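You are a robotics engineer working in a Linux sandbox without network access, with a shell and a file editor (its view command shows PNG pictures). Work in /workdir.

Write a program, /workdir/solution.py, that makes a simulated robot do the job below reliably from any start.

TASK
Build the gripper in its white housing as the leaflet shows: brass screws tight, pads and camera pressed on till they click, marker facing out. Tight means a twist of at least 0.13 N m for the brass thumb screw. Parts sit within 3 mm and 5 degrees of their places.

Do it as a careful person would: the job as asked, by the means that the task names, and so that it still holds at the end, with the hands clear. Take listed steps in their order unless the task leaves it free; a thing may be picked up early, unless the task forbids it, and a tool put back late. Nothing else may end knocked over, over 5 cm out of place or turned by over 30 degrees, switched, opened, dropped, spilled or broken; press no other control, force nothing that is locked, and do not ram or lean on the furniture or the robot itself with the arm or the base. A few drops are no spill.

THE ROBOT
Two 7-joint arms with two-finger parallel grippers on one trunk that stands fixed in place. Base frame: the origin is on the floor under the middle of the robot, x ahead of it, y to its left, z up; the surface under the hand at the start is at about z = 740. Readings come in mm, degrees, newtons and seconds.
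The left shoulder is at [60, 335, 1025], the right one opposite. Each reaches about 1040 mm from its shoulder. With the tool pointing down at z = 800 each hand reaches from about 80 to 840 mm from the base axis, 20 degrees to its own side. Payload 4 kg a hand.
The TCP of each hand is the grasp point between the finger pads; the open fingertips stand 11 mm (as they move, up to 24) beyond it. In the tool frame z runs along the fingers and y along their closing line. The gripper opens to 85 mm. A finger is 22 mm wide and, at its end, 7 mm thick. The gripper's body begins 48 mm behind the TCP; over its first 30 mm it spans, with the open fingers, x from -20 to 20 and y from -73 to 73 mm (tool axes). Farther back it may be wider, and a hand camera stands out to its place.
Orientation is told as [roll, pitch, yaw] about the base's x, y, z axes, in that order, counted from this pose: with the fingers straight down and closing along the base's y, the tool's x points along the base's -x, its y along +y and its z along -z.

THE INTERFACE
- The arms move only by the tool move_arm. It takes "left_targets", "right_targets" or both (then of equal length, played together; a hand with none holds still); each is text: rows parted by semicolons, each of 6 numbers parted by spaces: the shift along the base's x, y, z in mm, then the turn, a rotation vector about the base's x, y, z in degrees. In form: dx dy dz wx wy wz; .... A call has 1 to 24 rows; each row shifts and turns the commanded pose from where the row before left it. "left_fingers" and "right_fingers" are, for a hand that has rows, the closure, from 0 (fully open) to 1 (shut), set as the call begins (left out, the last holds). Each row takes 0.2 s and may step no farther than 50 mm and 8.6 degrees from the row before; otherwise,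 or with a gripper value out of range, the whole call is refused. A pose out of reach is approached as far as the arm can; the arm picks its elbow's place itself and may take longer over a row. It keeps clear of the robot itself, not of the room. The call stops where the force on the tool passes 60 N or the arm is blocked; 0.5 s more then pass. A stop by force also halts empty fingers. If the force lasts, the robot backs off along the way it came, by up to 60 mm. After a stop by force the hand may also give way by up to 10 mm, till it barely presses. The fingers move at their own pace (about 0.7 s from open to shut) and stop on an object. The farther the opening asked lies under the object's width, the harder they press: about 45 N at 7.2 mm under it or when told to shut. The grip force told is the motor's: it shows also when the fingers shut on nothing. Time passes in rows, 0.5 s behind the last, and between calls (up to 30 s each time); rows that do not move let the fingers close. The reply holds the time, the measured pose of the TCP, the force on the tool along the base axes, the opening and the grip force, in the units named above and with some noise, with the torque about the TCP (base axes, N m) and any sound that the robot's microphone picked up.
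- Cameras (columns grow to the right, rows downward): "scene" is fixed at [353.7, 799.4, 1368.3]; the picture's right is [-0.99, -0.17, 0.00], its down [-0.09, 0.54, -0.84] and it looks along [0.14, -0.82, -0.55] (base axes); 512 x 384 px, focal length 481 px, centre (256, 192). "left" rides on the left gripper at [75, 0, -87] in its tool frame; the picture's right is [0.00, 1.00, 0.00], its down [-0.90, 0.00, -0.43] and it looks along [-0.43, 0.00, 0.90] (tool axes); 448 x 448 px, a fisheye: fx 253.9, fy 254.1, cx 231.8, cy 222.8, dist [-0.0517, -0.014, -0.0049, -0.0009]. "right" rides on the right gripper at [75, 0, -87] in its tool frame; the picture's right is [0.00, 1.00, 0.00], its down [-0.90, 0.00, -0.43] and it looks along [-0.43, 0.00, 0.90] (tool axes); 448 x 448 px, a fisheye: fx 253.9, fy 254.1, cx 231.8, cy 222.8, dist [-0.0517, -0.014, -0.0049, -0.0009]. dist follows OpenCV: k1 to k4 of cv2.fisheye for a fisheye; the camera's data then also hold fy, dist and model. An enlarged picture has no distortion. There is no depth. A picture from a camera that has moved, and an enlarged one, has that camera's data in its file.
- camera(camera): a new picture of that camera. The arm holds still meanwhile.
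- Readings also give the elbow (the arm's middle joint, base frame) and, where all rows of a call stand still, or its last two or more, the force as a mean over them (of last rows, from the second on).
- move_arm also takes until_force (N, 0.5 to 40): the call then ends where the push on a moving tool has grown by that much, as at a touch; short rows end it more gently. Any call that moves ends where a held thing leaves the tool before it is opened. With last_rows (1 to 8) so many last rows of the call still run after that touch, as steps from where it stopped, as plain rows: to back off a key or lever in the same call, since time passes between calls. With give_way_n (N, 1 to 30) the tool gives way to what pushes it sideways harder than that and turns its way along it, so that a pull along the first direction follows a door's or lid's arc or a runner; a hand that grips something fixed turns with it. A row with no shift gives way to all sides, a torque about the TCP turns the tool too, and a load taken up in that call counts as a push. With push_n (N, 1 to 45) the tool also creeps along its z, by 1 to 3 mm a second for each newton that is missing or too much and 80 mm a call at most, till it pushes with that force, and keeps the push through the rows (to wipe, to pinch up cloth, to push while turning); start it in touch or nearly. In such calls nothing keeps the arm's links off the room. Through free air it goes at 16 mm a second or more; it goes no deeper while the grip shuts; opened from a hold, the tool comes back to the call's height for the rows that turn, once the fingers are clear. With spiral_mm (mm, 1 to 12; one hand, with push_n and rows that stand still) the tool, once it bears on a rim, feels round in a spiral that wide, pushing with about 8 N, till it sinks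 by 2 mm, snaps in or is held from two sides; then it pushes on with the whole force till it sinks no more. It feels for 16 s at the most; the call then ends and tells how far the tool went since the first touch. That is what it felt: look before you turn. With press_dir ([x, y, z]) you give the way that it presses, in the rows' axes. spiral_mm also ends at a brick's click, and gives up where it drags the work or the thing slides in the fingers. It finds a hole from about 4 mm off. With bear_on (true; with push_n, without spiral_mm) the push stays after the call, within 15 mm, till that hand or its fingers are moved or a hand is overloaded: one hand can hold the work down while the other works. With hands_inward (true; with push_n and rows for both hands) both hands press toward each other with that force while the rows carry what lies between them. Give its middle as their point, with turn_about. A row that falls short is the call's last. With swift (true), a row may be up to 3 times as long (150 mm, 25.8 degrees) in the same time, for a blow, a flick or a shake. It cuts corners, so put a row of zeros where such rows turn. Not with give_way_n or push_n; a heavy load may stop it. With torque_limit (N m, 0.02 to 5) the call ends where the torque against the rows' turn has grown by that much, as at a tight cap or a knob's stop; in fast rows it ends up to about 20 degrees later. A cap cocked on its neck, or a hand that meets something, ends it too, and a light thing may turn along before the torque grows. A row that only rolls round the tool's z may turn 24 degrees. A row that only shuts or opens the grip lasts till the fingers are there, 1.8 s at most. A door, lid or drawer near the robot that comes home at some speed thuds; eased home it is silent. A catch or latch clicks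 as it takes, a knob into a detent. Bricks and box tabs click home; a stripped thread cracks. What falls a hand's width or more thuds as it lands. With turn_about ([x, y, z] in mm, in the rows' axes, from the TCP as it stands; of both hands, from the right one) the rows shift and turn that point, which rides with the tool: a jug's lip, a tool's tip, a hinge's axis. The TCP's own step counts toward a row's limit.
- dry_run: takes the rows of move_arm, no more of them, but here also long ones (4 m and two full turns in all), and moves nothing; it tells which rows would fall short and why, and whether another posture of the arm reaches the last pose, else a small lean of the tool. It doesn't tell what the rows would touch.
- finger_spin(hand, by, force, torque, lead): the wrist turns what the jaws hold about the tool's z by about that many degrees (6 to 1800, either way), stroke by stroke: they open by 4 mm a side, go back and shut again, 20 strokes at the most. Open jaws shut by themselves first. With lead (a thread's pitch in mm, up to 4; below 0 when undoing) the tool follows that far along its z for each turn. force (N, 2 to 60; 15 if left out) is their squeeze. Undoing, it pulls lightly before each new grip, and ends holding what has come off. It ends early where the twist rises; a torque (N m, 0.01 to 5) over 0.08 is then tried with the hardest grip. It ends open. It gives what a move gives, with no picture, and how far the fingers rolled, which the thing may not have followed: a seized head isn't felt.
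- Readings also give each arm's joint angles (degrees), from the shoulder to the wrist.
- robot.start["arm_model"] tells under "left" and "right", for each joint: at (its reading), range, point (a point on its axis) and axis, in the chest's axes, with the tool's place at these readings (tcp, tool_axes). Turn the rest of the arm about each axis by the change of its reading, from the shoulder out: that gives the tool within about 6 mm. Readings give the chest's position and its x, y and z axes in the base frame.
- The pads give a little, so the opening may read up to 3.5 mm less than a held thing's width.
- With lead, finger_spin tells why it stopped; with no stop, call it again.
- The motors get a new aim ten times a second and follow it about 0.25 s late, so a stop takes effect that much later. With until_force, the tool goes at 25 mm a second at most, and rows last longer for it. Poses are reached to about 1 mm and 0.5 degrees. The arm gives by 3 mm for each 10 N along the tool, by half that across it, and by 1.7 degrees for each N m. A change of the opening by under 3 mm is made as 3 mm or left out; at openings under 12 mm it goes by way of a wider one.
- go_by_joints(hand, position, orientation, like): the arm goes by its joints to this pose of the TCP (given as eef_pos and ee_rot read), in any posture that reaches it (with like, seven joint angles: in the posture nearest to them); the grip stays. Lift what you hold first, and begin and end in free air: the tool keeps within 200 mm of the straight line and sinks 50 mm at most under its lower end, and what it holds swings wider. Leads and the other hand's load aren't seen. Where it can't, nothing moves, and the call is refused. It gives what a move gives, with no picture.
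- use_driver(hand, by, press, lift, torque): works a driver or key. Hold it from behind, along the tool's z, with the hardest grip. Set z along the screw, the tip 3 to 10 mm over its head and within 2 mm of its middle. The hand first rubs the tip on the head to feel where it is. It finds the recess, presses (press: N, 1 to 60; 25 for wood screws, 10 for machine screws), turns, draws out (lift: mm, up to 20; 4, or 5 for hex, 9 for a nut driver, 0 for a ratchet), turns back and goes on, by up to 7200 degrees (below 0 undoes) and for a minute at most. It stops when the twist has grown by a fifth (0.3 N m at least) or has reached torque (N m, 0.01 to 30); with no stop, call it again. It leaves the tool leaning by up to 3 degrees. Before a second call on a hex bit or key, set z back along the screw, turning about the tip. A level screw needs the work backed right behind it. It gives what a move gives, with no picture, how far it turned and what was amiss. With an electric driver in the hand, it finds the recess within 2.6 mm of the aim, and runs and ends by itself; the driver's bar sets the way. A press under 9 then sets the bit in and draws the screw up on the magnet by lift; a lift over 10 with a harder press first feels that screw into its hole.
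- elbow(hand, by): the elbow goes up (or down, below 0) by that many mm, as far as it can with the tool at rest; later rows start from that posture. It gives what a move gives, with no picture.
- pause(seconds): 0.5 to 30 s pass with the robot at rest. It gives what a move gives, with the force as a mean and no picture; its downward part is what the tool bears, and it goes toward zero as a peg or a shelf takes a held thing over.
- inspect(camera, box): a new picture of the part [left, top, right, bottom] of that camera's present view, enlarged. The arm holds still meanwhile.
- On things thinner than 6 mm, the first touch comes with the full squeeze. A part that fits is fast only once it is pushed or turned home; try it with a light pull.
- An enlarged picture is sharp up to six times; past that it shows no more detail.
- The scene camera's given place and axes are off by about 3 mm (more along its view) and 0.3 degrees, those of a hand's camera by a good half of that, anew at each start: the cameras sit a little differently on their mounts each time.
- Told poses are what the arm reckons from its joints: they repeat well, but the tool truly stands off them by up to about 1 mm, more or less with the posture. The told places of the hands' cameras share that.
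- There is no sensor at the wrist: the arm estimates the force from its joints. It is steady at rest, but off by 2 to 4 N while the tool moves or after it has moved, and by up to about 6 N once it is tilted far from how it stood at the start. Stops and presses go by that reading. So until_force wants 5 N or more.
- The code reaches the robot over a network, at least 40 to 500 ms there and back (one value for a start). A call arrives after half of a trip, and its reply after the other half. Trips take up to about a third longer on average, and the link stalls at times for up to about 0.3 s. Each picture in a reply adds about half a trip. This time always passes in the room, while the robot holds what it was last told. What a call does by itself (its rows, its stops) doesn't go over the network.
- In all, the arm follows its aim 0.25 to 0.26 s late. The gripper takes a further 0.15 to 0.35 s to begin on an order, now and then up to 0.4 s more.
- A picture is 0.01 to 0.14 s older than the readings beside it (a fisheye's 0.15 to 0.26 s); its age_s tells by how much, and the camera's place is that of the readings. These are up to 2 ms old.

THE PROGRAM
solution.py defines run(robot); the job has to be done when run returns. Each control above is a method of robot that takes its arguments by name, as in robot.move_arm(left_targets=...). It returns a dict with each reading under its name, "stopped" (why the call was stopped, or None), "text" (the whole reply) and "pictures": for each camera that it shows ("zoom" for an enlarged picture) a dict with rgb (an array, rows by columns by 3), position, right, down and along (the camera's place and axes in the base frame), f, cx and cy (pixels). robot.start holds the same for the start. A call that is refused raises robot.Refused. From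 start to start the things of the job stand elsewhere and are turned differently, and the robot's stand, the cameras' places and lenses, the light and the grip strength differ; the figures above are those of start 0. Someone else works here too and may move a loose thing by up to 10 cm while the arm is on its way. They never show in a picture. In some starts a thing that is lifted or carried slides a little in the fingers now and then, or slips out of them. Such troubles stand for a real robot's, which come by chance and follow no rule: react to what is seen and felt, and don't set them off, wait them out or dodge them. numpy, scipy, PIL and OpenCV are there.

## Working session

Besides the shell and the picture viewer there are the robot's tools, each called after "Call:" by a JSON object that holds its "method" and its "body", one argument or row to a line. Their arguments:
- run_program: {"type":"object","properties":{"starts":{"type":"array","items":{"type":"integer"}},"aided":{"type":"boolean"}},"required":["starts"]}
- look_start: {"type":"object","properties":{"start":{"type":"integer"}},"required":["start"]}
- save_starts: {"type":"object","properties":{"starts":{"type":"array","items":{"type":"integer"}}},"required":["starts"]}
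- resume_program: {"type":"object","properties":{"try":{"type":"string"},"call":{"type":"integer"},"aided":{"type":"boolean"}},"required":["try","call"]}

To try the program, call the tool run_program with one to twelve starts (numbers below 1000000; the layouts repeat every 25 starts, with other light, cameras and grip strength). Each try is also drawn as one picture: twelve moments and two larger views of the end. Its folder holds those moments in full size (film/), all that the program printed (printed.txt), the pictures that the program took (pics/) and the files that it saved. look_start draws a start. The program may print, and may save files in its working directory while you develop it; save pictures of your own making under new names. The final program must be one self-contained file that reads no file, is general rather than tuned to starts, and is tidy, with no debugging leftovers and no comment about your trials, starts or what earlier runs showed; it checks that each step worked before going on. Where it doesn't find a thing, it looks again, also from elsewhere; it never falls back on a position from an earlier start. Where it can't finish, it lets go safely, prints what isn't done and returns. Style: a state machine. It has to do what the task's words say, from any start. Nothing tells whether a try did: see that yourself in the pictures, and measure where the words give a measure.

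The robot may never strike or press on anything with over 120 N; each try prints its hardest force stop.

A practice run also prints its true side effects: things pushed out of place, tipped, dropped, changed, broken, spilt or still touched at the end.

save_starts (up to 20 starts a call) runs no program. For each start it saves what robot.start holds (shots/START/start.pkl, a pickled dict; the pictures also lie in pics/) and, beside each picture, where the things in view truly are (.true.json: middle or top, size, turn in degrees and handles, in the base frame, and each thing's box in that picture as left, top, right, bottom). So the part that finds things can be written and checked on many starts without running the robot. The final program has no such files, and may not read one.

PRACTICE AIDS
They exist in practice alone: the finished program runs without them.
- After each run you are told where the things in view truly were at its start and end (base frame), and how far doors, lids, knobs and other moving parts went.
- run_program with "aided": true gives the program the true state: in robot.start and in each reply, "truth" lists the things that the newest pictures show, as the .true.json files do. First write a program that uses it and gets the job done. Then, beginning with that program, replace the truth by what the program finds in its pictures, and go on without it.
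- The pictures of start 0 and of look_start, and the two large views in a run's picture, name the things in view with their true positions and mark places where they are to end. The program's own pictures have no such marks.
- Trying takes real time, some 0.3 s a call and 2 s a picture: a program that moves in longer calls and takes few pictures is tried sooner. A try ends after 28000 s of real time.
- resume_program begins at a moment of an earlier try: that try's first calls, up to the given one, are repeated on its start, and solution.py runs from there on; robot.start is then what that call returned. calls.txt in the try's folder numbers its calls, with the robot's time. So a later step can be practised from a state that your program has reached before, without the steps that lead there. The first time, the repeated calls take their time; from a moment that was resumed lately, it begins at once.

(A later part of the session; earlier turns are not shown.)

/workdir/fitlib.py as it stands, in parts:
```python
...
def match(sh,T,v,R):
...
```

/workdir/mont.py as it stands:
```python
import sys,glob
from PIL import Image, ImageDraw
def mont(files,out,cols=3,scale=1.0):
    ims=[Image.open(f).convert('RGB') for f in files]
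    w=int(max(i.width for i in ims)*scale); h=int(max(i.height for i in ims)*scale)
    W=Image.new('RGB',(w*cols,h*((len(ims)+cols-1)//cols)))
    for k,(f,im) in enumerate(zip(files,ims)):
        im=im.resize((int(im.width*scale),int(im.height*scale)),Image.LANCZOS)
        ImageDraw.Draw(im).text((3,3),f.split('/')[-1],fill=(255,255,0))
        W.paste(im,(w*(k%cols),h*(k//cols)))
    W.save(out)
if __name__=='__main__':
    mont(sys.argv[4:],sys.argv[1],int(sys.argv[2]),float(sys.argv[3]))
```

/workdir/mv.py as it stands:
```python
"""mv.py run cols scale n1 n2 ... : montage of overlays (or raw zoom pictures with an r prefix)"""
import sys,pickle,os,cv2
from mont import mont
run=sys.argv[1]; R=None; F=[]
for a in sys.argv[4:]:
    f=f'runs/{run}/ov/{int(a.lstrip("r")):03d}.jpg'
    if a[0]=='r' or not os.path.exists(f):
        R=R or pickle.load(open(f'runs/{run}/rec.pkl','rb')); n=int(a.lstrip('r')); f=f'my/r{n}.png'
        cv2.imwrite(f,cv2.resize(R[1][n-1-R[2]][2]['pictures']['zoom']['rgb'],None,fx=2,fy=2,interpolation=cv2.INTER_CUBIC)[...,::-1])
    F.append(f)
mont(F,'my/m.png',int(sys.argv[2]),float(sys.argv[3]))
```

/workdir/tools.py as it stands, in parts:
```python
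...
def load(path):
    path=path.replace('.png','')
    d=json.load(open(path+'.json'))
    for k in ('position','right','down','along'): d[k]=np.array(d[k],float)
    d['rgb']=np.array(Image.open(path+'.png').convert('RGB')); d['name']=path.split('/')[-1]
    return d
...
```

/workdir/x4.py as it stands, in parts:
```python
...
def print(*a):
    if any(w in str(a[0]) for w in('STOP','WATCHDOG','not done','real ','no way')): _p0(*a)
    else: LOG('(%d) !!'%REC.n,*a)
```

Call:
{"method": "run_program", "body": {
  "starts": [26,27,29,30,33],
  "aided": true
}}

```text
start 26: the program ran to its end; ended at 1549 s after 766 calls; force stops 0; side effects: none; picture: runs/035_start26/film.png
truly, at the start (base frame, mm): gripper motor middle [727.0, 273.0, 764.0], turned -151.0 degrees; brass pinion middle [651.0, 142.0, 750.0], turned 107.0 degrees; toothed jaw middle [399.0, 140.0, 773.0], turned -71.0 degrees; toothed jaw middle [544.0, 213.0, 773.0], turned 101.0 degrees; gripper cover middle [686.0, -131.0, 754.0], turned -104.0 degrees; marker plate middle [473.0, 147.0, 774.0], turned -100.0 degrees; finger pad middle [702.0, 125.0, 751.0], turned -40.0 degrees; finger pad middle [430.0, 38.0, 751.0], turned 18.0 degrees; brass thumb screw middle [535.0, -24.0, 753.0], turned 145.0 degrees; brass thumb screw middle [787.0, -253.0, 753.0], turned -177.0 degrees; wrist camera middle [329.0, 161.0, 753.0], turned 140.0 degrees; white home button middle [505.0, 405.0, 747.0], turned -90.0 degrees; marker tile middle [575.0, 435.0, 747.0], turned -78.0 degrees; black grip button middle [505.0, 465.0, 747.0], turned -90.0 degrees; marker plate holder middle [473.0, 147.0, 747.0], turned -100.0 degrees; red stop mushroom middle [575.0, 515.0, 754.0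], turned -90.0 degrees
truly, at the end (base frame, mm): gripper motor middle [615.0, 30.0, 800.0], turned 90.0 degrees; brass pinion middle [615.0, 30.0, 818.0], turned -119.0 degrees; toothed jaw middle [623.0, 21.0, 841.0], turned -90.0 degrees; toothed jaw middle [606.0, 39.0, 841.0], turned 90.0 degrees; gripper cover middle [615.0, 31.0, 821.0], turned -90.0 degrees; marker plate middle [473.0, 147.0, 774.0], turned -100.0 degrees; finger pad middle [702.0, 125.0, 751.0], turned -40.0 degrees; finger pad middle [430.0, 38.0, 751.0], turned 18.0 degrees; brass thumb screw middle [680.0, 371.0, 749.0], turned 66.0 degrees; brass thumb screw middle [615.0, 102.0, 830.0], turned 180.0 degrees; wrist camera middle [329.0, 161.0, 753.0], turned 140.0 degrees; blue camera body middle [367.0, -560.0, 761.0], turned -80.0 degrees; black ring light middle [470.0, -437.0, 747.0], turned -90.0 degrees; black grip button middle [505.0, 465.0, 747.0], turned -90.0 degrees; green run button middle [505.0, 525.0, 747.0], turned -90.0 degrees; white home button middle [505.0, 405.0, 747.0], turned -90.0 degrees
solution.py:604: RuntimeWarning: divide by zero encountered in divide
  depth = np.float32(view.f) / (local[:, 2] + moves[:, 2:])
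(760) not done: screw, pad, pad, camera, marker plate
(766) real 2443 s, cpu 911 s

start 27: the program ran to its end; ended at 1715 s after 817 calls; force stops 0; side effects: none; picture: runs/035_start27/film.png
truly, at the start (base frame, mm): gripper motor middle [527.0, 137.0, 764.0], turned -32.0 degrees; brass pinion middle [381.0, 38.0, 750.0], turned -151.0 degrees; toothed jaw middle [682.0, 143.0, 773.0], turned -162.0 degrees; toothed jaw middle [733.0, -92.0, 773.0], turned -74.0 degrees; gripper cover middle [705.0, -236.0, 754.0], turned -93.0 degrees; marker plate middle [504.0, 70.0, 774.0], turned -101.0 degrees; finger pad middle [499.0, -125.0, 751.0], turned 85.0 degrees; finger pad middle [542.0, -290.0, 751.0], turned 17.0 degrees; brass thumb screw middle [511.0, -58.0, 753.0], turned 169.0 degrees; brass thumb screw middle [714.0, 50.0, 753.0], turned -41.0 degrees; wrist camera middle [532.0, -2.0, 753.0], turned 60.0 degrees; marker plate holder middle [504.0, 70.0, 747.0], turned -101.0 degrees; cover screw holder middle [585.0, -200.0, 747.0], turned -90.0 degrees; white home button middle [505.0, 355.0, 747.0], turned -90.0 degrees; black grip button middle [505.0, 415.0, 747.0], turned -90.0 degrees; marker tile middle [575.0, 385.0, 747.0], turned -78.0 degrees
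truly, at the end (base frame, mm): gripper motor middle [615.0, -20.0, 800.0], turned -90.0 degrees; brass pinion middle [616.0, -20.0, 818.0], turned 177.0 degrees; toothed jaw middle [607.0, -10.0, 841.0], turned 90.0 degrees; toothed jaw middle [624.0, -29.0, 841.0], turned -90.0 degrees; gripper cover middle [615.0, -20.0, 821.0], turned -90.0 degrees; marker plate middle [504.0, 70.0, 774.0], turned -101.0 degrees; finger pad middle [615.0, -56.0, 867.0], turned 90.0 degrees; finger pad middle [615.0, 17.0, 867.0], turned 91.0 degrees; brass thumb screw middle [615.0, -92.0, 830.0], turned 9.0 degrees; brass thumb screw middle [615.0, 52.0, 830.0], turned -85.0 degrees; wrist camera middle [553.0, -16.0, 761.0], turned -11.0 degrees; cover screw holder middle [585.0, -200.0, 747.0], turned -90.0 degrees; marker plate holder middle [504.0, 70.0, 747.0], turned -101.0 degrees; cover rest middle [705.0, -236.0, 746.0], turned -93.0 degrees; green run button middle [505.0, 475.0, 747.0], turned -90.0 degrees; black grip button middle [505.0, 415.0, 747.0], turned -90.0 degrees
solution.py:604: RuntimeWarning: divide by zero encountered in divide
  depth = np.float32(view.f) / (local[:, 2] + moves[:, 2:])
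(817) WATCHDOG
(817) STOP
(817) real 2717 s, cpu 880 s

start 29: the program ran to its end; ended at 1362 s after 518 calls; force stops 0; side effects: none; picture: runs/035_start29/film.png
truly, at the start (base frame, mm): gripper motor middle [513.0, -242.0, 764.0], turned 85.0 degrees; brass pinion middle [586.0, 17.0, 750.0], turned 7.0 degrees; toothed jaw middle [612.0, 150.0, 773.0], turned -2.0 degrees; toothed jaw middle [462.0, 63.0, 773.0], turned -37.0 degrees; gripper cover middle [741.0, -296.0, 754.0], turned -96.0 degrees; marker plate middle [489.0, -158.0, 774.0], turned -57.0 degrees; finger pad middle [395.0, -182.0, 751.0], turned -147.0 degrees; finger pad middle [573.0, -158.0, 751.0], turned -9.0 degrees; brass thumb screw middle [770.0, -117.0, 753.0], turned 131.0 degrees; brass thumb screw middle [465.0, -328.0, 753.0], turned 115.0 degrees; wrist camera middle [726.0, 143.0, 753.0], turned 65.0 degrees; marker plate holder middle [489.0, -158.0, 747.0], turned -57.0 degrees; cover screw holder middle [635.0, -300.0, 747.0], turned -90.0 degrees; white home button middle [555.0, 255.0, 747.0], turned -90.0 degrees; black grip button middle [555.0, 315.0, 747.0], turned -90.0 degrees; marker tile middle [625.0, 285.0, 747.0], turned -78.0 degrees
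truly, at the end (base frame, mm): gripper motor middle [665.0, -119.0, 800.0], turned -90.0 degrees; brass pinion middle [665.0, -119.0, 818.0], turned -90.0 degrees; toothed jaw middle [673.0, -128.0, 841.0], turned -90.0 degrees; toothed jaw middle [657.0, -111.0, 841.0], turned 90.0 degrees; gripper cover middle [772.0, -208.0, 751.0], turned -63.0 degrees; marker plate middle [483.0, -157.0, 774.0], turned -66.0 degrees; finger pad middle [395.0, -182.0, 751.0], turned -147.0 degrees; finger pad middle [593.0, -132.0, 747.0], turned 176.0 degrees; brass thumb screw middle [770.0, -117.0, 753.0], turned 131.0 degrees; brass thumb screw middle [465.0, -328.0, 753.0], turned 115.0 degrees; wrist camera middle [726.0, 143.0, 753.0], turned 65.0 degrees; cover rest middle [740.0, -297.0, 746.0], turned -96.0 degrees; cover screw holder middle [635.0, -300.0, 747.0], turned -90.0 degrees; gripper leaflet middle [934.0, -95.0, 873.0], turned -91.0 degrees; marker plate holder middle [483.0, -158.0, 747.0], turned -64.0 degrees; green run button middle [555.0, 375.0, 747.0], turned -90.0 degrees
solution.py:604: RuntimeWarning: divide by zero encountered in divide
  depth = np.float32(view.f) / (local[:, 2] + moves[:, 2:])
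(518) WATCHDOG
(518) STOP
(518) real 2899 s, cpu 1368 s

start 30: the program ran to its end; ended at 1754 s after 906 calls; force stops 0; side effects: none; picture: runs/035_start30/film.png
truly, at the start (base frame, mm): gripper motor middle [739.0, 112.0, 764.0], turned -4.0 degrees; brass pinion middle [524.0, 21.0, 750.0], turned -39.0 degrees; toothed jaw middle [724.0, 343.0, 773.0], turned -73.0 degrees; toothed jaw middle [422.0, 342.0, 773.0], turned 73.0 degrees; gripper cover middle [684.0, -79.0, 754.0], turned -97.0 degrees; marker plate middle [443.0, 99.0, 774.0], turned -73.0 degrees; finger pad middle [549.0, 278.0, 751.0], turned 128.0 degrees; finger pad middle [395.0, 2.0, 751.0], turned 81.0 degrees; brass thumb screw middle [402.0, -99.0, 753.0], turned -136.0 degrees; brass thumb screw middle [724.0, 48.0, 753.0], turned 23.0 degrees; wrist camera middle [676.0, 220.0, 753.0], turned 138.0 degrees; cover screw holder middle [585.0, -50.0, 747.0], turned -90.0 degrees; marker plate holder middle [443.0, 99.0, 747.0], turned -73.0 degrees; white home button middle [505.0, 505.0, 747.0], turned -90.0 degrees; black ring light middle [470.0, -337.0, 747.0], turned -90.0 degrees; marker tile middle [575.0, 535.0, 747.0], turned -78.0 degrees
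truly, at the end (base frame, mm): gripper motor middle [615.0, 130.0, 800.0], turned 0.0 degrees; brass pinion middle [615.0, 130.0, 818.0], turned -61.0 degrees; toothed jaw middle [623.0, 121.0, 841.0], turned -90.0 degrees; toothed jaw middle [607.0, 139.0, 841.0], turned 91.0 degrees; gripper cover middle [615.0, 130.0, 821.0], turned -90.0 degrees; marker plate middle [443.0, 99.0, 774.0], turned -73.0 degrees; finger pad middle [615.0, 166.0, 867.0], turned 90.0 degrees; finger pad middle [614.0, 94.0, 867.0], turned 90.0 degrees; brass thumb screw middle [615.0, 202.0, 830.0], turned -131.0 degrees; brass thumb screw middle [615.0, 58.0, 830.0], turned -106.0 degrees; wrist camera middle [679.0, 201.0, 751.0], turned 96.0 degrees; marker plate holder middle [443.0, 99.0, 747.0], turned -73.0 degrees; blue camera body middle [367.0, -460.0, 761.0], turned -80.0 degrees; camera lens middle [365.0, -533.0, 758.0], turned -90.0 degrees; cover screw holder middle [585.0, -50.0, 747.0], turned -90.0 degrees; red lens filter middle [365.0, -600.0, 746.0], turned -90.0 degrees
solution.py:604: RuntimeWarning: divide by zero encountered in divide
  depth = np.float32(view.f) / (local[:, 2] + moves[:, 2:])
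(906) WATCHDOG
(906) STOP
(906) real 2717 s, cpu 867 s

start 33: the program ran to its end; ended at 1979 s after 961 calls; force stops 0; side effects: none; picture: runs/035_start33/film.png
truly, at the start (base frame, mm): gripper motor middle [512.0, -69.0, 764.0], turned 86.0 degrees; brass pinion middle [527.0, 13.0, 750.0], turned 55.0 degrees; toothed jaw middle [818.0, 323.0, 773.0], turned 134.0 degrees; toothed jaw middle [368.0, 182.0, 773.0], turned -146.0 degrees; gripper cover middle [687.0, -166.0, 754.0], turned -88.0 degrees; marker plate middle [493.0, 122.0, 774.0], turned -97.0 degrees; finger pad middle [706.0, 2.0, 751.0], turned -158.0 degrees; finger pad middle [465.0, -23.0, 751.0], turned 129.0 degrees; brass thumb screw middle [569.0, 137.0, 753.0], turned 67.0 degrees; brass thumb screw middle [495.0, -189.0, 753.0], turned -70.0 degrees; wrist camera middle [597.0, 227.0, 753.0], turned -71.0 degrees; cover screw holder middle [585.0, -150.0, 747.0], turned -90.0 degrees; cover rest middle [687.0, -166.0, 746.0], turned -88.0 degrees; marker plate holder middle [493.0, 122.0, 747.0], turned -97.0 degrees; black ring light middle [470.0, -437.0, 747.0], turned -90.0 degrees; glass window middle [610.0, -430.0, 747.0], turned -90.0 degrees
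truly, at the end (base frame, mm): gripper motor middle [615.0, 30.0, 800.0], turned -179.0 degrees; brass pinion middle [615.0, 31.0, 818.0], turned 92.0 degrees; toothed jaw middle [606.0, 33.0, 841.0], turned 90.0 degrees; toothed jaw middle [623.0, 22.0, 841.0], turned -90.0 degrees; gripper cover middle [615.0, 30.0, 821.0], turned -90.0 degrees; marker plate middle [493.0, 122.0, 774.0], turned -97.0 degrees; finger pad middle [425.0, -17.0, 747.0], turned -136.0 degrees; brass thumb screw middle [615.0, -42.0, 830.0], turned -108.0 degrees; brass thumb screw middle [615.0, 102.0, 830.0], turned -58.0 degrees; wrist camera middle [597.0, 227.0, 753.0], turned -71.0 degrees; marker plate holder middle [493.0, 122.0, 747.0], turned -97.0 degrees; cover screw holder middle [585.0, -150.0, 747.0], turned -90.0 degrees; blue camera body middle [367.0, -560.0, 761.0], turned -80.0 degrees; black ring light middle [470.0, -437.0, 747.0], turned -90.0 degrees; camera lens middle [365.0, -633.0, 758.0], turned -90.0 degrees; cover rest middle [687.0, -166.0, 746.0], turned -88.0 degrees
solution.py:604: RuntimeWarning: divide by zero encountered in divide
  depth = np.float32(view.f) / (local[:, 2] + moves[:, 2:])
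(961) WATCHDOG
(961) STOP
(961) real 2703 s, cpu 819 s
```

```bash
cd /workdir; cat > lg.py <<'EOF'
import sys,re
run=sys.argv[1]; a=int(sys.argv[2]) if len(sys.argv)>2 else 0; b=int(sys.argv[3]) if len(sys.argv)>3 else 9999
n=0; o=[]
for l in open(f'runs/{run}/log.txt'):
    m=re.match(r'\((\d+)\)',l); n=int(m.group(1)) if m else n
    if not a<=n<=b: continue
    l=l.strip()
    if 'test: let go' in l: continue
    if l.startswith('TEST'): o.append('\n'+l.replace('TEST ','')+f' @{n}')
    elif '!!' in l: o.append('['+l.split('!! ')[1][:48]+f' {n}]')
    elif ' plan ' in l:
        z=float(l[l.index('[')+1:l.index(']')].split()[2]); w=l[:l.index('[')].split(); o.append(f'{w[2][:3]}:{"seat" if z>-45 and abs(float(l[l.index("[")+1:].split()[0]))<50 else "relay"}{w[-3][0]}')
    elif l.startswith('truth'):
        o.append('ex'+''.join(re.findall(r'\]\), (\d+)\)',l.split('mine')[1]) and ['('+','.join(re.findall(r'\]\), (\d+)\)',l.split('mine')[1]))+')'] or ['(-)']))
print(' '.join(o))
EOF
for s in 26 27 29 30 33; do echo "=== $s"; python3 lg.py 035_start$s; done
```

```text
=== 26
mot:seatl 
DROP motor 9 22 [ 64. 136.  89.] @113 ex(0) mot:seatl pin:seatl 
DROP pinion 1 16 [ 36. 112.  72.] @174 ex(0) pin:seatl 
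DROP pinion 4 15 [28. 87. 72.] @209 ex(0) pin:seatl jaw:seatl 
DROP jaw 5 17 [-43. 145. 111.] @270 ex(0,90) jaw:seatr jaw:relayl jaw:seatl cov:seatr 
DROP cover 4 16 [  69. -163.  105.] @387 ex(0) cov:seatr scr:seatl 
DROP screw 9 18 [-14.  51. 118.] @451 [it is not clear how the screw lies 488] ex(0) scr:seatr 
DROP screw 13 21 [ 13. -92.  90.] @500 ex(174) scr:relayr [the right hand is held off its goal 535] scr:relayr ex(65) scr:relayr ex(65) scr:seatl [not found: screw 760] [not done: screw, pad, pad, camera, marker plate 760] [real 2443 s, cpu 911 s 766]
=== 27
mot:seatl 
DROP motor 1 14 [-87. 158.  90.] @113 ex(0) mot:seatl pin:seatl 
DROP pinion 7 16 [-118.   30.   72.] @173 ex(0) pin:seatl 
DROP pinion 4 14 [-140.   33.   72.] @208 ex(0) pin:seatl jaw:seatl 
DROP jaw 2 19 [ 39. 163. 112.] @269 ex(0,107) jaw:seatr [there is no proper grip on the jaw where it lies 322] jaw:relayl ex(107) jaw:relayr ex(107) jaw:relayr jaw:seatl cov:seatr 
DROP cover 8 18 [  54. -129.  105.] @451 ex(5) cov:seatr scr:seatl 
DROP screw 2 19 [-104.  -37.  118.] @514 ex(0,0) scr:seatl 
DROP screw 11 19 [  0.  72. 118.] @553 [the screw is not seen in its place 565] ex(0,64) scr:seatl [there is no proper grip on the screw where it li 608] scr:relayr [the right hand stopped: stopped in row 19 (right 622] ex(65) scr:seatl pad:seatr 
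DROP pad 4 14 [-115. -106.  116.] @679 ex(0,0) pad:seatr pad:seatr cam:seatr 
DROP camera 14 32 [-16.   9. 123.] @794 [WATCHDOG 817] [STOP 817] [real 2717 s, cpu 880 s 817]
=== 29
mot:seatr 
DROP motor 14 19 [-12.  -9.  87.] @115 ex(0) ex(90) [there is no proper grip on the motor where it li 152] mot:relayr ex(90) mot:relayr mot:seatr pin:seatr 
DROP pinion 2 13 [-79. 137.  72.] @240 ex(0) pin:seatr 
DROP pinion 5 13 [-45.  78.  72.] @275 ex(0) pin:seatr jaw:seatr 
DROP jaw 5 20 [-135.  106.  111.] @336 ex(0,90) jaw:seatr jaw:relayr jaw:seatr cov:seatr 
DROP cover 9 16 [ 28. -66. 106.] @445 ex(0) cov:seatr [the cover is not between the fingers 480] [it is not clear how the cover lies 500] ex(-) [WATCHDOG 518] [STOP 518] [real 2899 s, cpu 1368 s 518]
=== 30
mot:seatl 
DROP motor 2 18 [123. -18.  89.] @113 ex(90) mot:relayl ex(90) mot:relayr mot:seatl pin:seatl 
DROP pinion 1 12 [ -91. -109.   72.] @235 ex(0) pin:seatl 
DROP pinion 5 12 [-43. -56.  73.] @270 ex(0) pin:seatl jaw:seatl 
DROP jaw 4 20 [-145.  199.  111.] @331 ex(0,90) jaw:seatl jaw:relayl ex(90) jaw:relayr jaw:seatl cov:seatr 
DROP cover 10 17 [ 23. -74. 106.] @479 ex(0,70) cov:seatl [the cover does not look as it should 509] ex(6) cov:seatl scr:seatl 
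DROP screw 9 17 [ -77. -129.   74.] @562 ex(70,64) scr:seatr 
DROP screw 9 36 [-110.  -94.  114.] @599 ex(70,180) scr:relayl ex(180,65) scr:seatr [the screw does not go in 686] scr:relayr ex(65) scr:seatl pad:seatl 
DROP pad 15 20 [-18.  22. 117.] @775 ex(0,0) pad:seatl pad:seatr cam:seatl 
DROP camera 7 13 [50. 26. 63.] @893 [WATCHDOG 906] [STOP 906] [real 2717 s, cpu 867 s 906]
=== 33
mot:seatr 
DROP motor 12 18 [-18. -17.  88.] @115 ex(90) [there is no proper grip on the motor where it li 140] mot:relayr ex(90) mot:relayl mot:seatl pin:seatr pin:seatl 
DROP pinion 3 10 [-68.  -9.  72.] @240 ex(0) pin:seatr 
DROP pinion 4 10 [-45.  -7.  73.] @277 ex(0) pin:seatr jaw:seatl 
DROP jaw 7 23 [-177.   79.  110.] @340 ex(0,90) jaw:seatl jaw:relayl jaw:seatl [the jaw sits badly 437] jaw:seatr cov:seatr 
DROP cover 6 17 [  54. -154.  105.] @480 ex(0) cov:seatr scr:seatr 
DROP screw 1 14 [-122. -218.   74.] @541 ex(0,0) scr:seatr 
DROP screw 3 14 [-106. -200.   73.] @576 ex(0,65) scr:seatl [the left hand stopped: stopped in row 7 (left ha 615] ex(65,179) scr:seatr scr:relayr ex(65) scr:seatl pad:seatr 
DROP pad 10 15 [-22. -38. 118.] @741 ex(0,90) pad:seatr [there is no proper grip on the pad where it lies 805] pad:relayl ex(90) pad:relayr pad:seatl [the pad does not go in 884] [the pad does not go in 894] [the pad does not go in 904] ex(180) pad:relayl ex(90) pad:relayl [WATCHDOG 961] [STOP 961] [real 2703 s, cpu 819 s 961]
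```

```bash
cd /workdir && awk -F'[()]' '{n=$2+0} /^\(/{k=n} k>=395 && k<=475' runs/035_start33/log.txt | cut -c1-170 | sed 's/world .*/world/'; python3 - <<'EOF'
import pickle
R=pickle.load(open('runs/035_start33/rec.pkl','rb')); last=None
for i,(n,k,r) in enumerate(R[1],1):
    if i>375 and 'truth' in r:
        J=sorted((tuple(t['centre']),t.get('yaw')) for t in r['truth'] if 'jaw' in t['name'] and t['centre'][2]>830)
        if len(J)==2 and J!=last and (not last or max(abs(a-b) for p,q in zip(J,last) for a,b in zip(p[0],q[0]))>1.5): print(i,n,J); last=J
EOF
```

```text
(396) sight 1.03 0.82 207 [-0.14  0.02  0.15 -0.    0.01  0.02]
(400) gripped 16.0 31.1 0.92 53 [-0.51  0.07  0.29  0.05  0.02  0.2 ]
(404) in hand 0.79 42 [-0.99 -0.04] free 0.89 [-1.87 -0.39 -0.35  0.17 -1.39  0.39]
(410) plan jaw left 0.07 0.0 [  0.  -36.  -10.5] 180.0 lean 0.0
(413) sight 1.09 0.91 182 [ 1.11 -0.6   0.11  0.01 -0.05 -0.24]
(416) sight 1.09 0.95 187 [-0.26  0.18  0.04  0.01 -0.02  0.02]
(420) gripped 7.9 31.0 0.95 158 [ 0.26  0.12  0.17 -0.16 -0.42 -0.22]
(425) in hand 0.88 158 [0.09 0.08] free 0.89 [ 0.15  0.01  0.02 -0.02  0.2  -0.34]
(428) anchor 0.77 116 [-0.31 -0.61 -0.1 ]
(430) lowered [ 0.19 -0.35  8.77 -0.03 -0.07  0.16] [ 1.3 -2.1  0. ]
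(431) felt [-0.87  3.84 -0.52 -0.03  0.13  0.16] [ 0.5 -0.6 -0.6]
(437) sight 0.98 0.84 211 [-0.31  3.57 -0.04  0.01 -0.    0.34]
(437) !! the jaw sits badly
(437) plan jaw right 0.13 0.0 [  0.  -36.  -10.5] 180.0 lean 0.0
(442) sight 0.96 0.83 182 [-0.69 -0.16  0.08  0.04 -0.02 -0.2 ]
(445) sight 1.06 0.87 188 [ 0.41 -0.1  -0.18 -0.01  0.01  0.04]
(449) gripped 7.9 30.9 0.86 162 [ 0.25 -0.02 -0.2  -0.02  0.24  0.4 ]
(453) in hand 0.83 162 [-0.11  0.07] free 0.89 [-0.04 -0.06  0.67  0.13  0.36 -0.14]
(456) anchor 0.7 130 [-0.05 -0.82 -0.18]
(458) lowered [ 0.51 -0.29  9.84 -0.04 -0.24 -0.17] [ 0.6  0.2 -1.3]
(459) felt [-1.44  2.45 -0.75 -0.03 -0.05  0.73] [-0.6 -0.1  7.3]
(468) sight 0.98 0.82 190 [-0.14  1.2  -0.02  0.02 -0.01  0.73]
(468) plan cover right 0.88 -0.0 [0. 0. 0.] 0.0 lean 0.0
(471) sight 0.94 0.94 243 [-1.36  0.07 -0.28  0.01  0.   -0.04]
(472) made up [-1.77 -0.48 -2.72 -0.17  0.35  0.05]
422 move_arm [((606.0, 40.0, 841.0), 90.0), ((625.0, 22.0, 902.0), -90.0)]
423 move_arm [((606.0, 40.0, 841.0), 90.0), ((624.0, 22.0, 883.0), -90.0)]
426 move_arm [((606.0, 40.0, 841.0), 90.0), ((624.0, 22.0, 870.0), -90.0)]
429 move_arm [((606.0, 40.0, 841.0), 90.0), ((624.0, 21.0, 855.0), -90.0)]
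430 move_arm [((606.0, 40.0, 841.0), 90.0), ((624.0, 21.0, 851.0), -90.0)]
431 move_arm [((606.0, 37.0, 841.0), 90.0), ((623.0, 25.0, 841.0), -90.0)]
450 move_arm [((606.0, 37.0, 841.0), 90.0), ((623.0, 25.0, 871.0), -89.0)]
451 move_arm [((606.0, 37.0, 841.0), 90.0), ((623.0, 22.0, 881.0), -90.0)]
454 move_arm [((606.0, 37.0, 841.0), 90.0), ((623.0, 22.0, 870.0), -90.0)]
457 move_arm [((606.0, 37.0, 841.0), 90.0), ((624.0, 21.0, 855.0), -90.0)]
458 move_arm [((606.0, 37.0, 841.0), 90.0), ((624.0, 21.0, 851.0), -90.0)]
459 move_arm [((606.0, 34.0, 841.0), 90.0), ((622.0, 24.0, 841.0), -89.0)]
767 move_arm [((606.0, 34.0, 841.0), 90.0), ((623.0, 22.0, 841.0), -89.0)]
```

```bash
cd /workdir && python3 - <<'EOF'
import glob,re,collections,numpy as np
S=collections.defaultdict(list)
for f in sorted(glob.glob('runs/0[2-3]*/log.txt')):
    if f<'runs/023' : continue
    plan=None
    for l in open(f):
        v=lambda: np.array(l[l.index('[')+1:l.index(']')].split(),float)
        if ' plan ' in l: plan=(l.split()[2],v(),l[:l.index('[')].split()[-3])
        if ') lowered' in l and plan: S[plan[0]].append([f[5:16],plan,v(),None])
        if ') felt' in l and plan and S[plan[0]]: S[plan[0]][-1][3]=v()
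np.set_printoptions(precision=1,suppress=True)
for k,L in S.items():
    print(k,len(L),'caught',sum(a[3] is not None for a in L))
    for a in L:
        if a[3] is not None and k!='pad': print('     ',a[0],a[1][2],a[1][1][:2],a[2][:3],a[3][:3],a[3][5])
EOF
```

```text
motor 20 caught 0
pinion 20 caught 0
jaw 41 caught 6
      023_start4/ left [ 0. 36.] [ 0.4 -1.   9.3] [ 1.7 -4.6 -0.2] -0.17
      023_start6/ left [  0. -36.] [-0.1 -0.5  8.7] [ 0.2  2.7 -0.5] 0.11
      031_start34 left [  0. -36.] [-0.7  0.2  8.5] [-0.1  0.1  0.4] 0.92
      031_start35 right [  0. -36.] [ 0.2  0.3 13.9] [0.1 3.6 4.3] -0.3
      035_start33 left [  0. -36.] [ 0.2 -0.3  8.8] [-0.9  3.8 -0.5] 0.16
      035_start33 right [  0. -36.] [ 0.5 -0.3  9.8] [-1.4  2.5 -0.8] 0.73
cover 20 caught 8
      023_start6/ right [0. 0.] [ 0.1 -0.4 10.4] [0.6 0.8 0.3] -0.06
      023_start7/ right [0. 0.] [ 0.7  0.5 10. ] [-1.7  1.   4.3] -0.21
      023_start7/ right [0. 0.] [ 0.4  0.7 10.1] [-1.6  1.7  4.4] -0.14
      023_start7/ right [0. 0.] [ 0.5  0.4 10.2] [-0.7 -0.8 -0.2] 0.04
      024_start11 right [0. 0.] [0.4 0.3 9.2] [ 0.3  1.1 -1.4] -0.26
      032_start28 right [0. 0.] [0.1 0.7 9.3] [-0.1  0.7 -0.8] -0.63
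      035_start26 right [0. 0.] [-0.1  0.1  9.8] [ 0.4 -0.1  0.2] -0.12
      035_start30 left [0. 0.] [-0.2 -0.1  1.9] [ 0.9 -0.7 -1.3] -0.43
screw 36 caught 3
      031_start35 right [  0. -72.] [0.4 1.2 5.4] [-1.2 -1.4 -1.1] 0.25
      032_start28 right [  0. -72.] [0.2 0.7 4.5] [ 0.6 -0.4 -1.7] 0.08
      035_start30 right [  0. -72.] [0.3 0.2 3.2] [0.5 0.4 3.1] -0.33
pad 36 caught 8
camera 11 caught 0
marker 12 caught 1
      023_start5/ left [-36.   0.] [ 0.3 -1.   4.4] [ 1.5 -0.6  3.6] 0.54
```

```bash
cd /workdir && awk -F'[()]' '{n=$2+0} /^\(/{k=n} k>=445 && k<=760' runs/035_start26/log.txt | grep -E "world|truth|!!|gone" | cut -c1-230 | sed -E 's/pad [-0-9,]+ \| pad [-0-9,]+ \| cam [-0-9,]+ \| mar [-0-9,]+//'; echo; awk -F'[()]' '{n=$2+0} /^\(/{k=n} k>=100 && k<=152 || k>=445' runs/035_start29/log.txt | cut -c1-250
```

```text
(456) !! test: let go
(464) world scr 170,-284 |  missing ['screw']
(467) world scr 170,-284 |  missing ['screw']
(470) world scr 170,-284 |  missing ['screw']
(473) world scr 170,-284 |  missing ['screw']
(476) world scr 170,-284 |  | scr 81,333 (off 420) tilt 45 missing []
(488) world scr 170,-284 |  missing ['screw']
(488) !! it is not clear how the screw lies
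   truth [([680.0, 371.0, 749.0], 66.0, 90), ([787.0, -253.0, 753.0], -177.0, 0)] mine [(array([ 785., -253.,  752.]), 0)]
(505) !! test: let go
(513) world  | scr 26,-93 (off 115) missing ['screw']
(525) world  | scr 28,-93 (off 117) tilt 174 missing ['screw']
   truth [([680.0, 371.0, 749.0], 66.0, 90), ([643.0, -62.0, 753.0], -147.0, 180)] mine [(array([644., -62., 754.]), 174)]
(535) !! the right hand is held off its goal
(579) world  | scr -104,35 (off 91) tilt 65 missing ['screw']
   truth [([680.0, 371.0, 749.0], 66.0, 90), ([521.0, 59.0, 747.0], -134.0, 65)] mine [(array([522.,  58., 748.]), 65)]
(611) world  | scr -156,-68 (off 76) tilt 65 missing ['screw']
   truth [([680.0, 371.0, 749.0], 66.0, 90), ([451.0, -46.0, 747.0], 112.0, 65)] mine [(array([451., -45., 747.]), 65)]
(680) world  missing ['screw']
(720) world  missing ['screw']
(760) world  missing ['screw']
(760) !! not found: screw
(760) !! not done: screw, pad, pad, camera, marker plate

(103) leaflet 1.0 [164.   28.  -78.5] -4.0
(103) world mot -153,-122 | pin -79,137 | jaw -187,160 | jaw -26,260 | cov 76,-176 | scr -200,-207 | scr 105,3 | pad -93,-38 | pad -271,-62 | cam 61,263 | mar -176,-38 missing []
(103) plan motor right 0.95 -0.0 [  0.    0.  -42.5] 180.0 lean 0.0
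(108) sight 1.05 0.65 155 [-0.03 -0.65 -0.28 -0.01  0.05  0.32]
(111) sight 0.99 0.66 128 [ 0.08  0.23 -0.23  0.01  0.06  0.06]
(115) gripped 8.1 29.9 0.74 81 [-0.62  0.52 -0.17 -0.11  0.86 -0.09]
TEST DROP motor 14 19 [-12.  -9.  87.]
(120) !! test: let go
(128) gone pad 0.06
(128) gone marker plate 0.41
(128) world pin -79,137 | jaw -187,160 | jaw -26,260 | cov 76,-176 | scr -200,-207 | scr 105,3 | pad -271,-62 | cam 61,263 | mot -143,-43 (off 80) tilt 90 | pad -72,-1 (off 42) tilt 90 | mar -184,-36 (off 8) missing []
(140) world pin -79,137 | jaw -187,160 | jaw -26,260 | cov 76,-176 | scr -200,-207 | scr 105,3 | pad -271,-62 | cam 61,263 | mot -143,-43 (off 80) tilt 90 | pad -72,-1 (off 42) tilt 90 | mar -182,-37 (off 6) missing []
   truth [([483.0, -157.0, 774.0], -65.0, 0)] mine [(array([ 483., -157.,  773.]), 0)]
(152) world pin -79,137 | jaw -187,160 | jaw -26,260 | cov 76,-176 | scr -200,-207 | scr 105,3 | pad -271,-62 | cam 61,263 | pad -72,-1 (off 42) tilt 90 | mar -182,-37 (off 6) | mot -145,-43 (off 80) tilt 90 missing []
   truth [([519.0, -187.0, 756.0], -5.0, 90)] mine [(array([ 518., -187.,  756.]), 90)]
(152) !! there is no proper grip on the motor where it lies
(152) plan motor right 6.4 -0.0 [-150.43   71.89  -62.07] -155.32 lean 90.15
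(445) gripped 58.0 29.6 0.95 193 [ 0.41 -0.49 -0.11  0.04  0.05 -0.09]
TEST DROP cover 9 16 [ 28. -66. 106.]
(450) !! test: let go
(458) world scr -200,-207 | scr 105,3 | pad -271,-62 | cam 61,263 | pad -72,-1 (off 42) tilt 90 | mar -182,-37 (off 6) | cov 89,-95 (off 82) missing []
(470) world scr -200,-207 | scr 105,3 | pad -271,-62 | cam 61,263 | pad -72,-1 (off 42) tilt 90 | mar -182,-37 (off 6) | cov 89,-95 (off 82) missing []
   truth [([754.0, -215.0, 751.0], -62.0, 169)] mine [(array([ 754., -215.,  754.]), 0)]
(470) plan cover right 4.19 24.0 [0. 0. 0.] 180.0 lean 0.0
(473) sight 0.82 0.52 243 [ 0.54 -0.89  0.05 -0.01 -0.01  0.2 ]
(476) sight 0.79 0.4 201 [-0.46  0.16 -0.   -0.01  0.   -0.5 ]
(480) !! the cover is not between the fingers
(486) made up [ 2.59  0.42  7.81  0.48 -0.43 -0.43]
(500) world scr -200,-207 | scr 105,3 | pad -271,-62 | cam 61,263 | pad -72,-1 (off 42) tilt 90 | mar -182,-37 (off 6) missing ['cover']
(500) !! it is not clear how the cover lies
   truth [([772.0, -208.0, 751.0], -63.0, 163)] mine []
(506) world scr -200,-207 | scr 105,3 | pad -271,-62 | cam 61,263 | pad -72,-1 (off 42) tilt 90 | mar -182,-37 (off 6) missing ['cover']
(509) world scr -200,-207 | scr 105,3 | pad -271,-62 | cam 61,263 | pad -72,-1 (off 42) tilt 90 | mar -182,-37 (off 6) missing ['cover']
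(512) world scr -200,-207 | scr 105,3 | pad -271,-62 | cam 61,263 | pad -72,-1 (off 42) tilt 90 | mar -182,-37 (off 6) missing ['cover']
(515) world scr -200,-207 | scr 105,3 | pad -271,-62 | cam 61,263 | pad -72,-1 (off 42) tilt 90 | mar -182,-37 (off 6) missing ['cover']
(518) world scr -200,-207 | scr 105,3 | pad -271,-62 | cam 61,263 | pad -72,-1 (off 42) tilt 90 | mar -182,-37 (off 6) missing ['cover']
(518) !! WATCHDOG
(518) !! STOP
(518) !! real 2899 s, cpu 1368 s
```

```bash
cd /workdir && python3 mv.py 035_start26 4 0.45 r479 r482 r485 r488 && cp my/m.png my/m1.png && python3 mv.py 035_start29 4 0.45 461 464 467 470 476 r491 r494 r500
```

```text
(no output)
```

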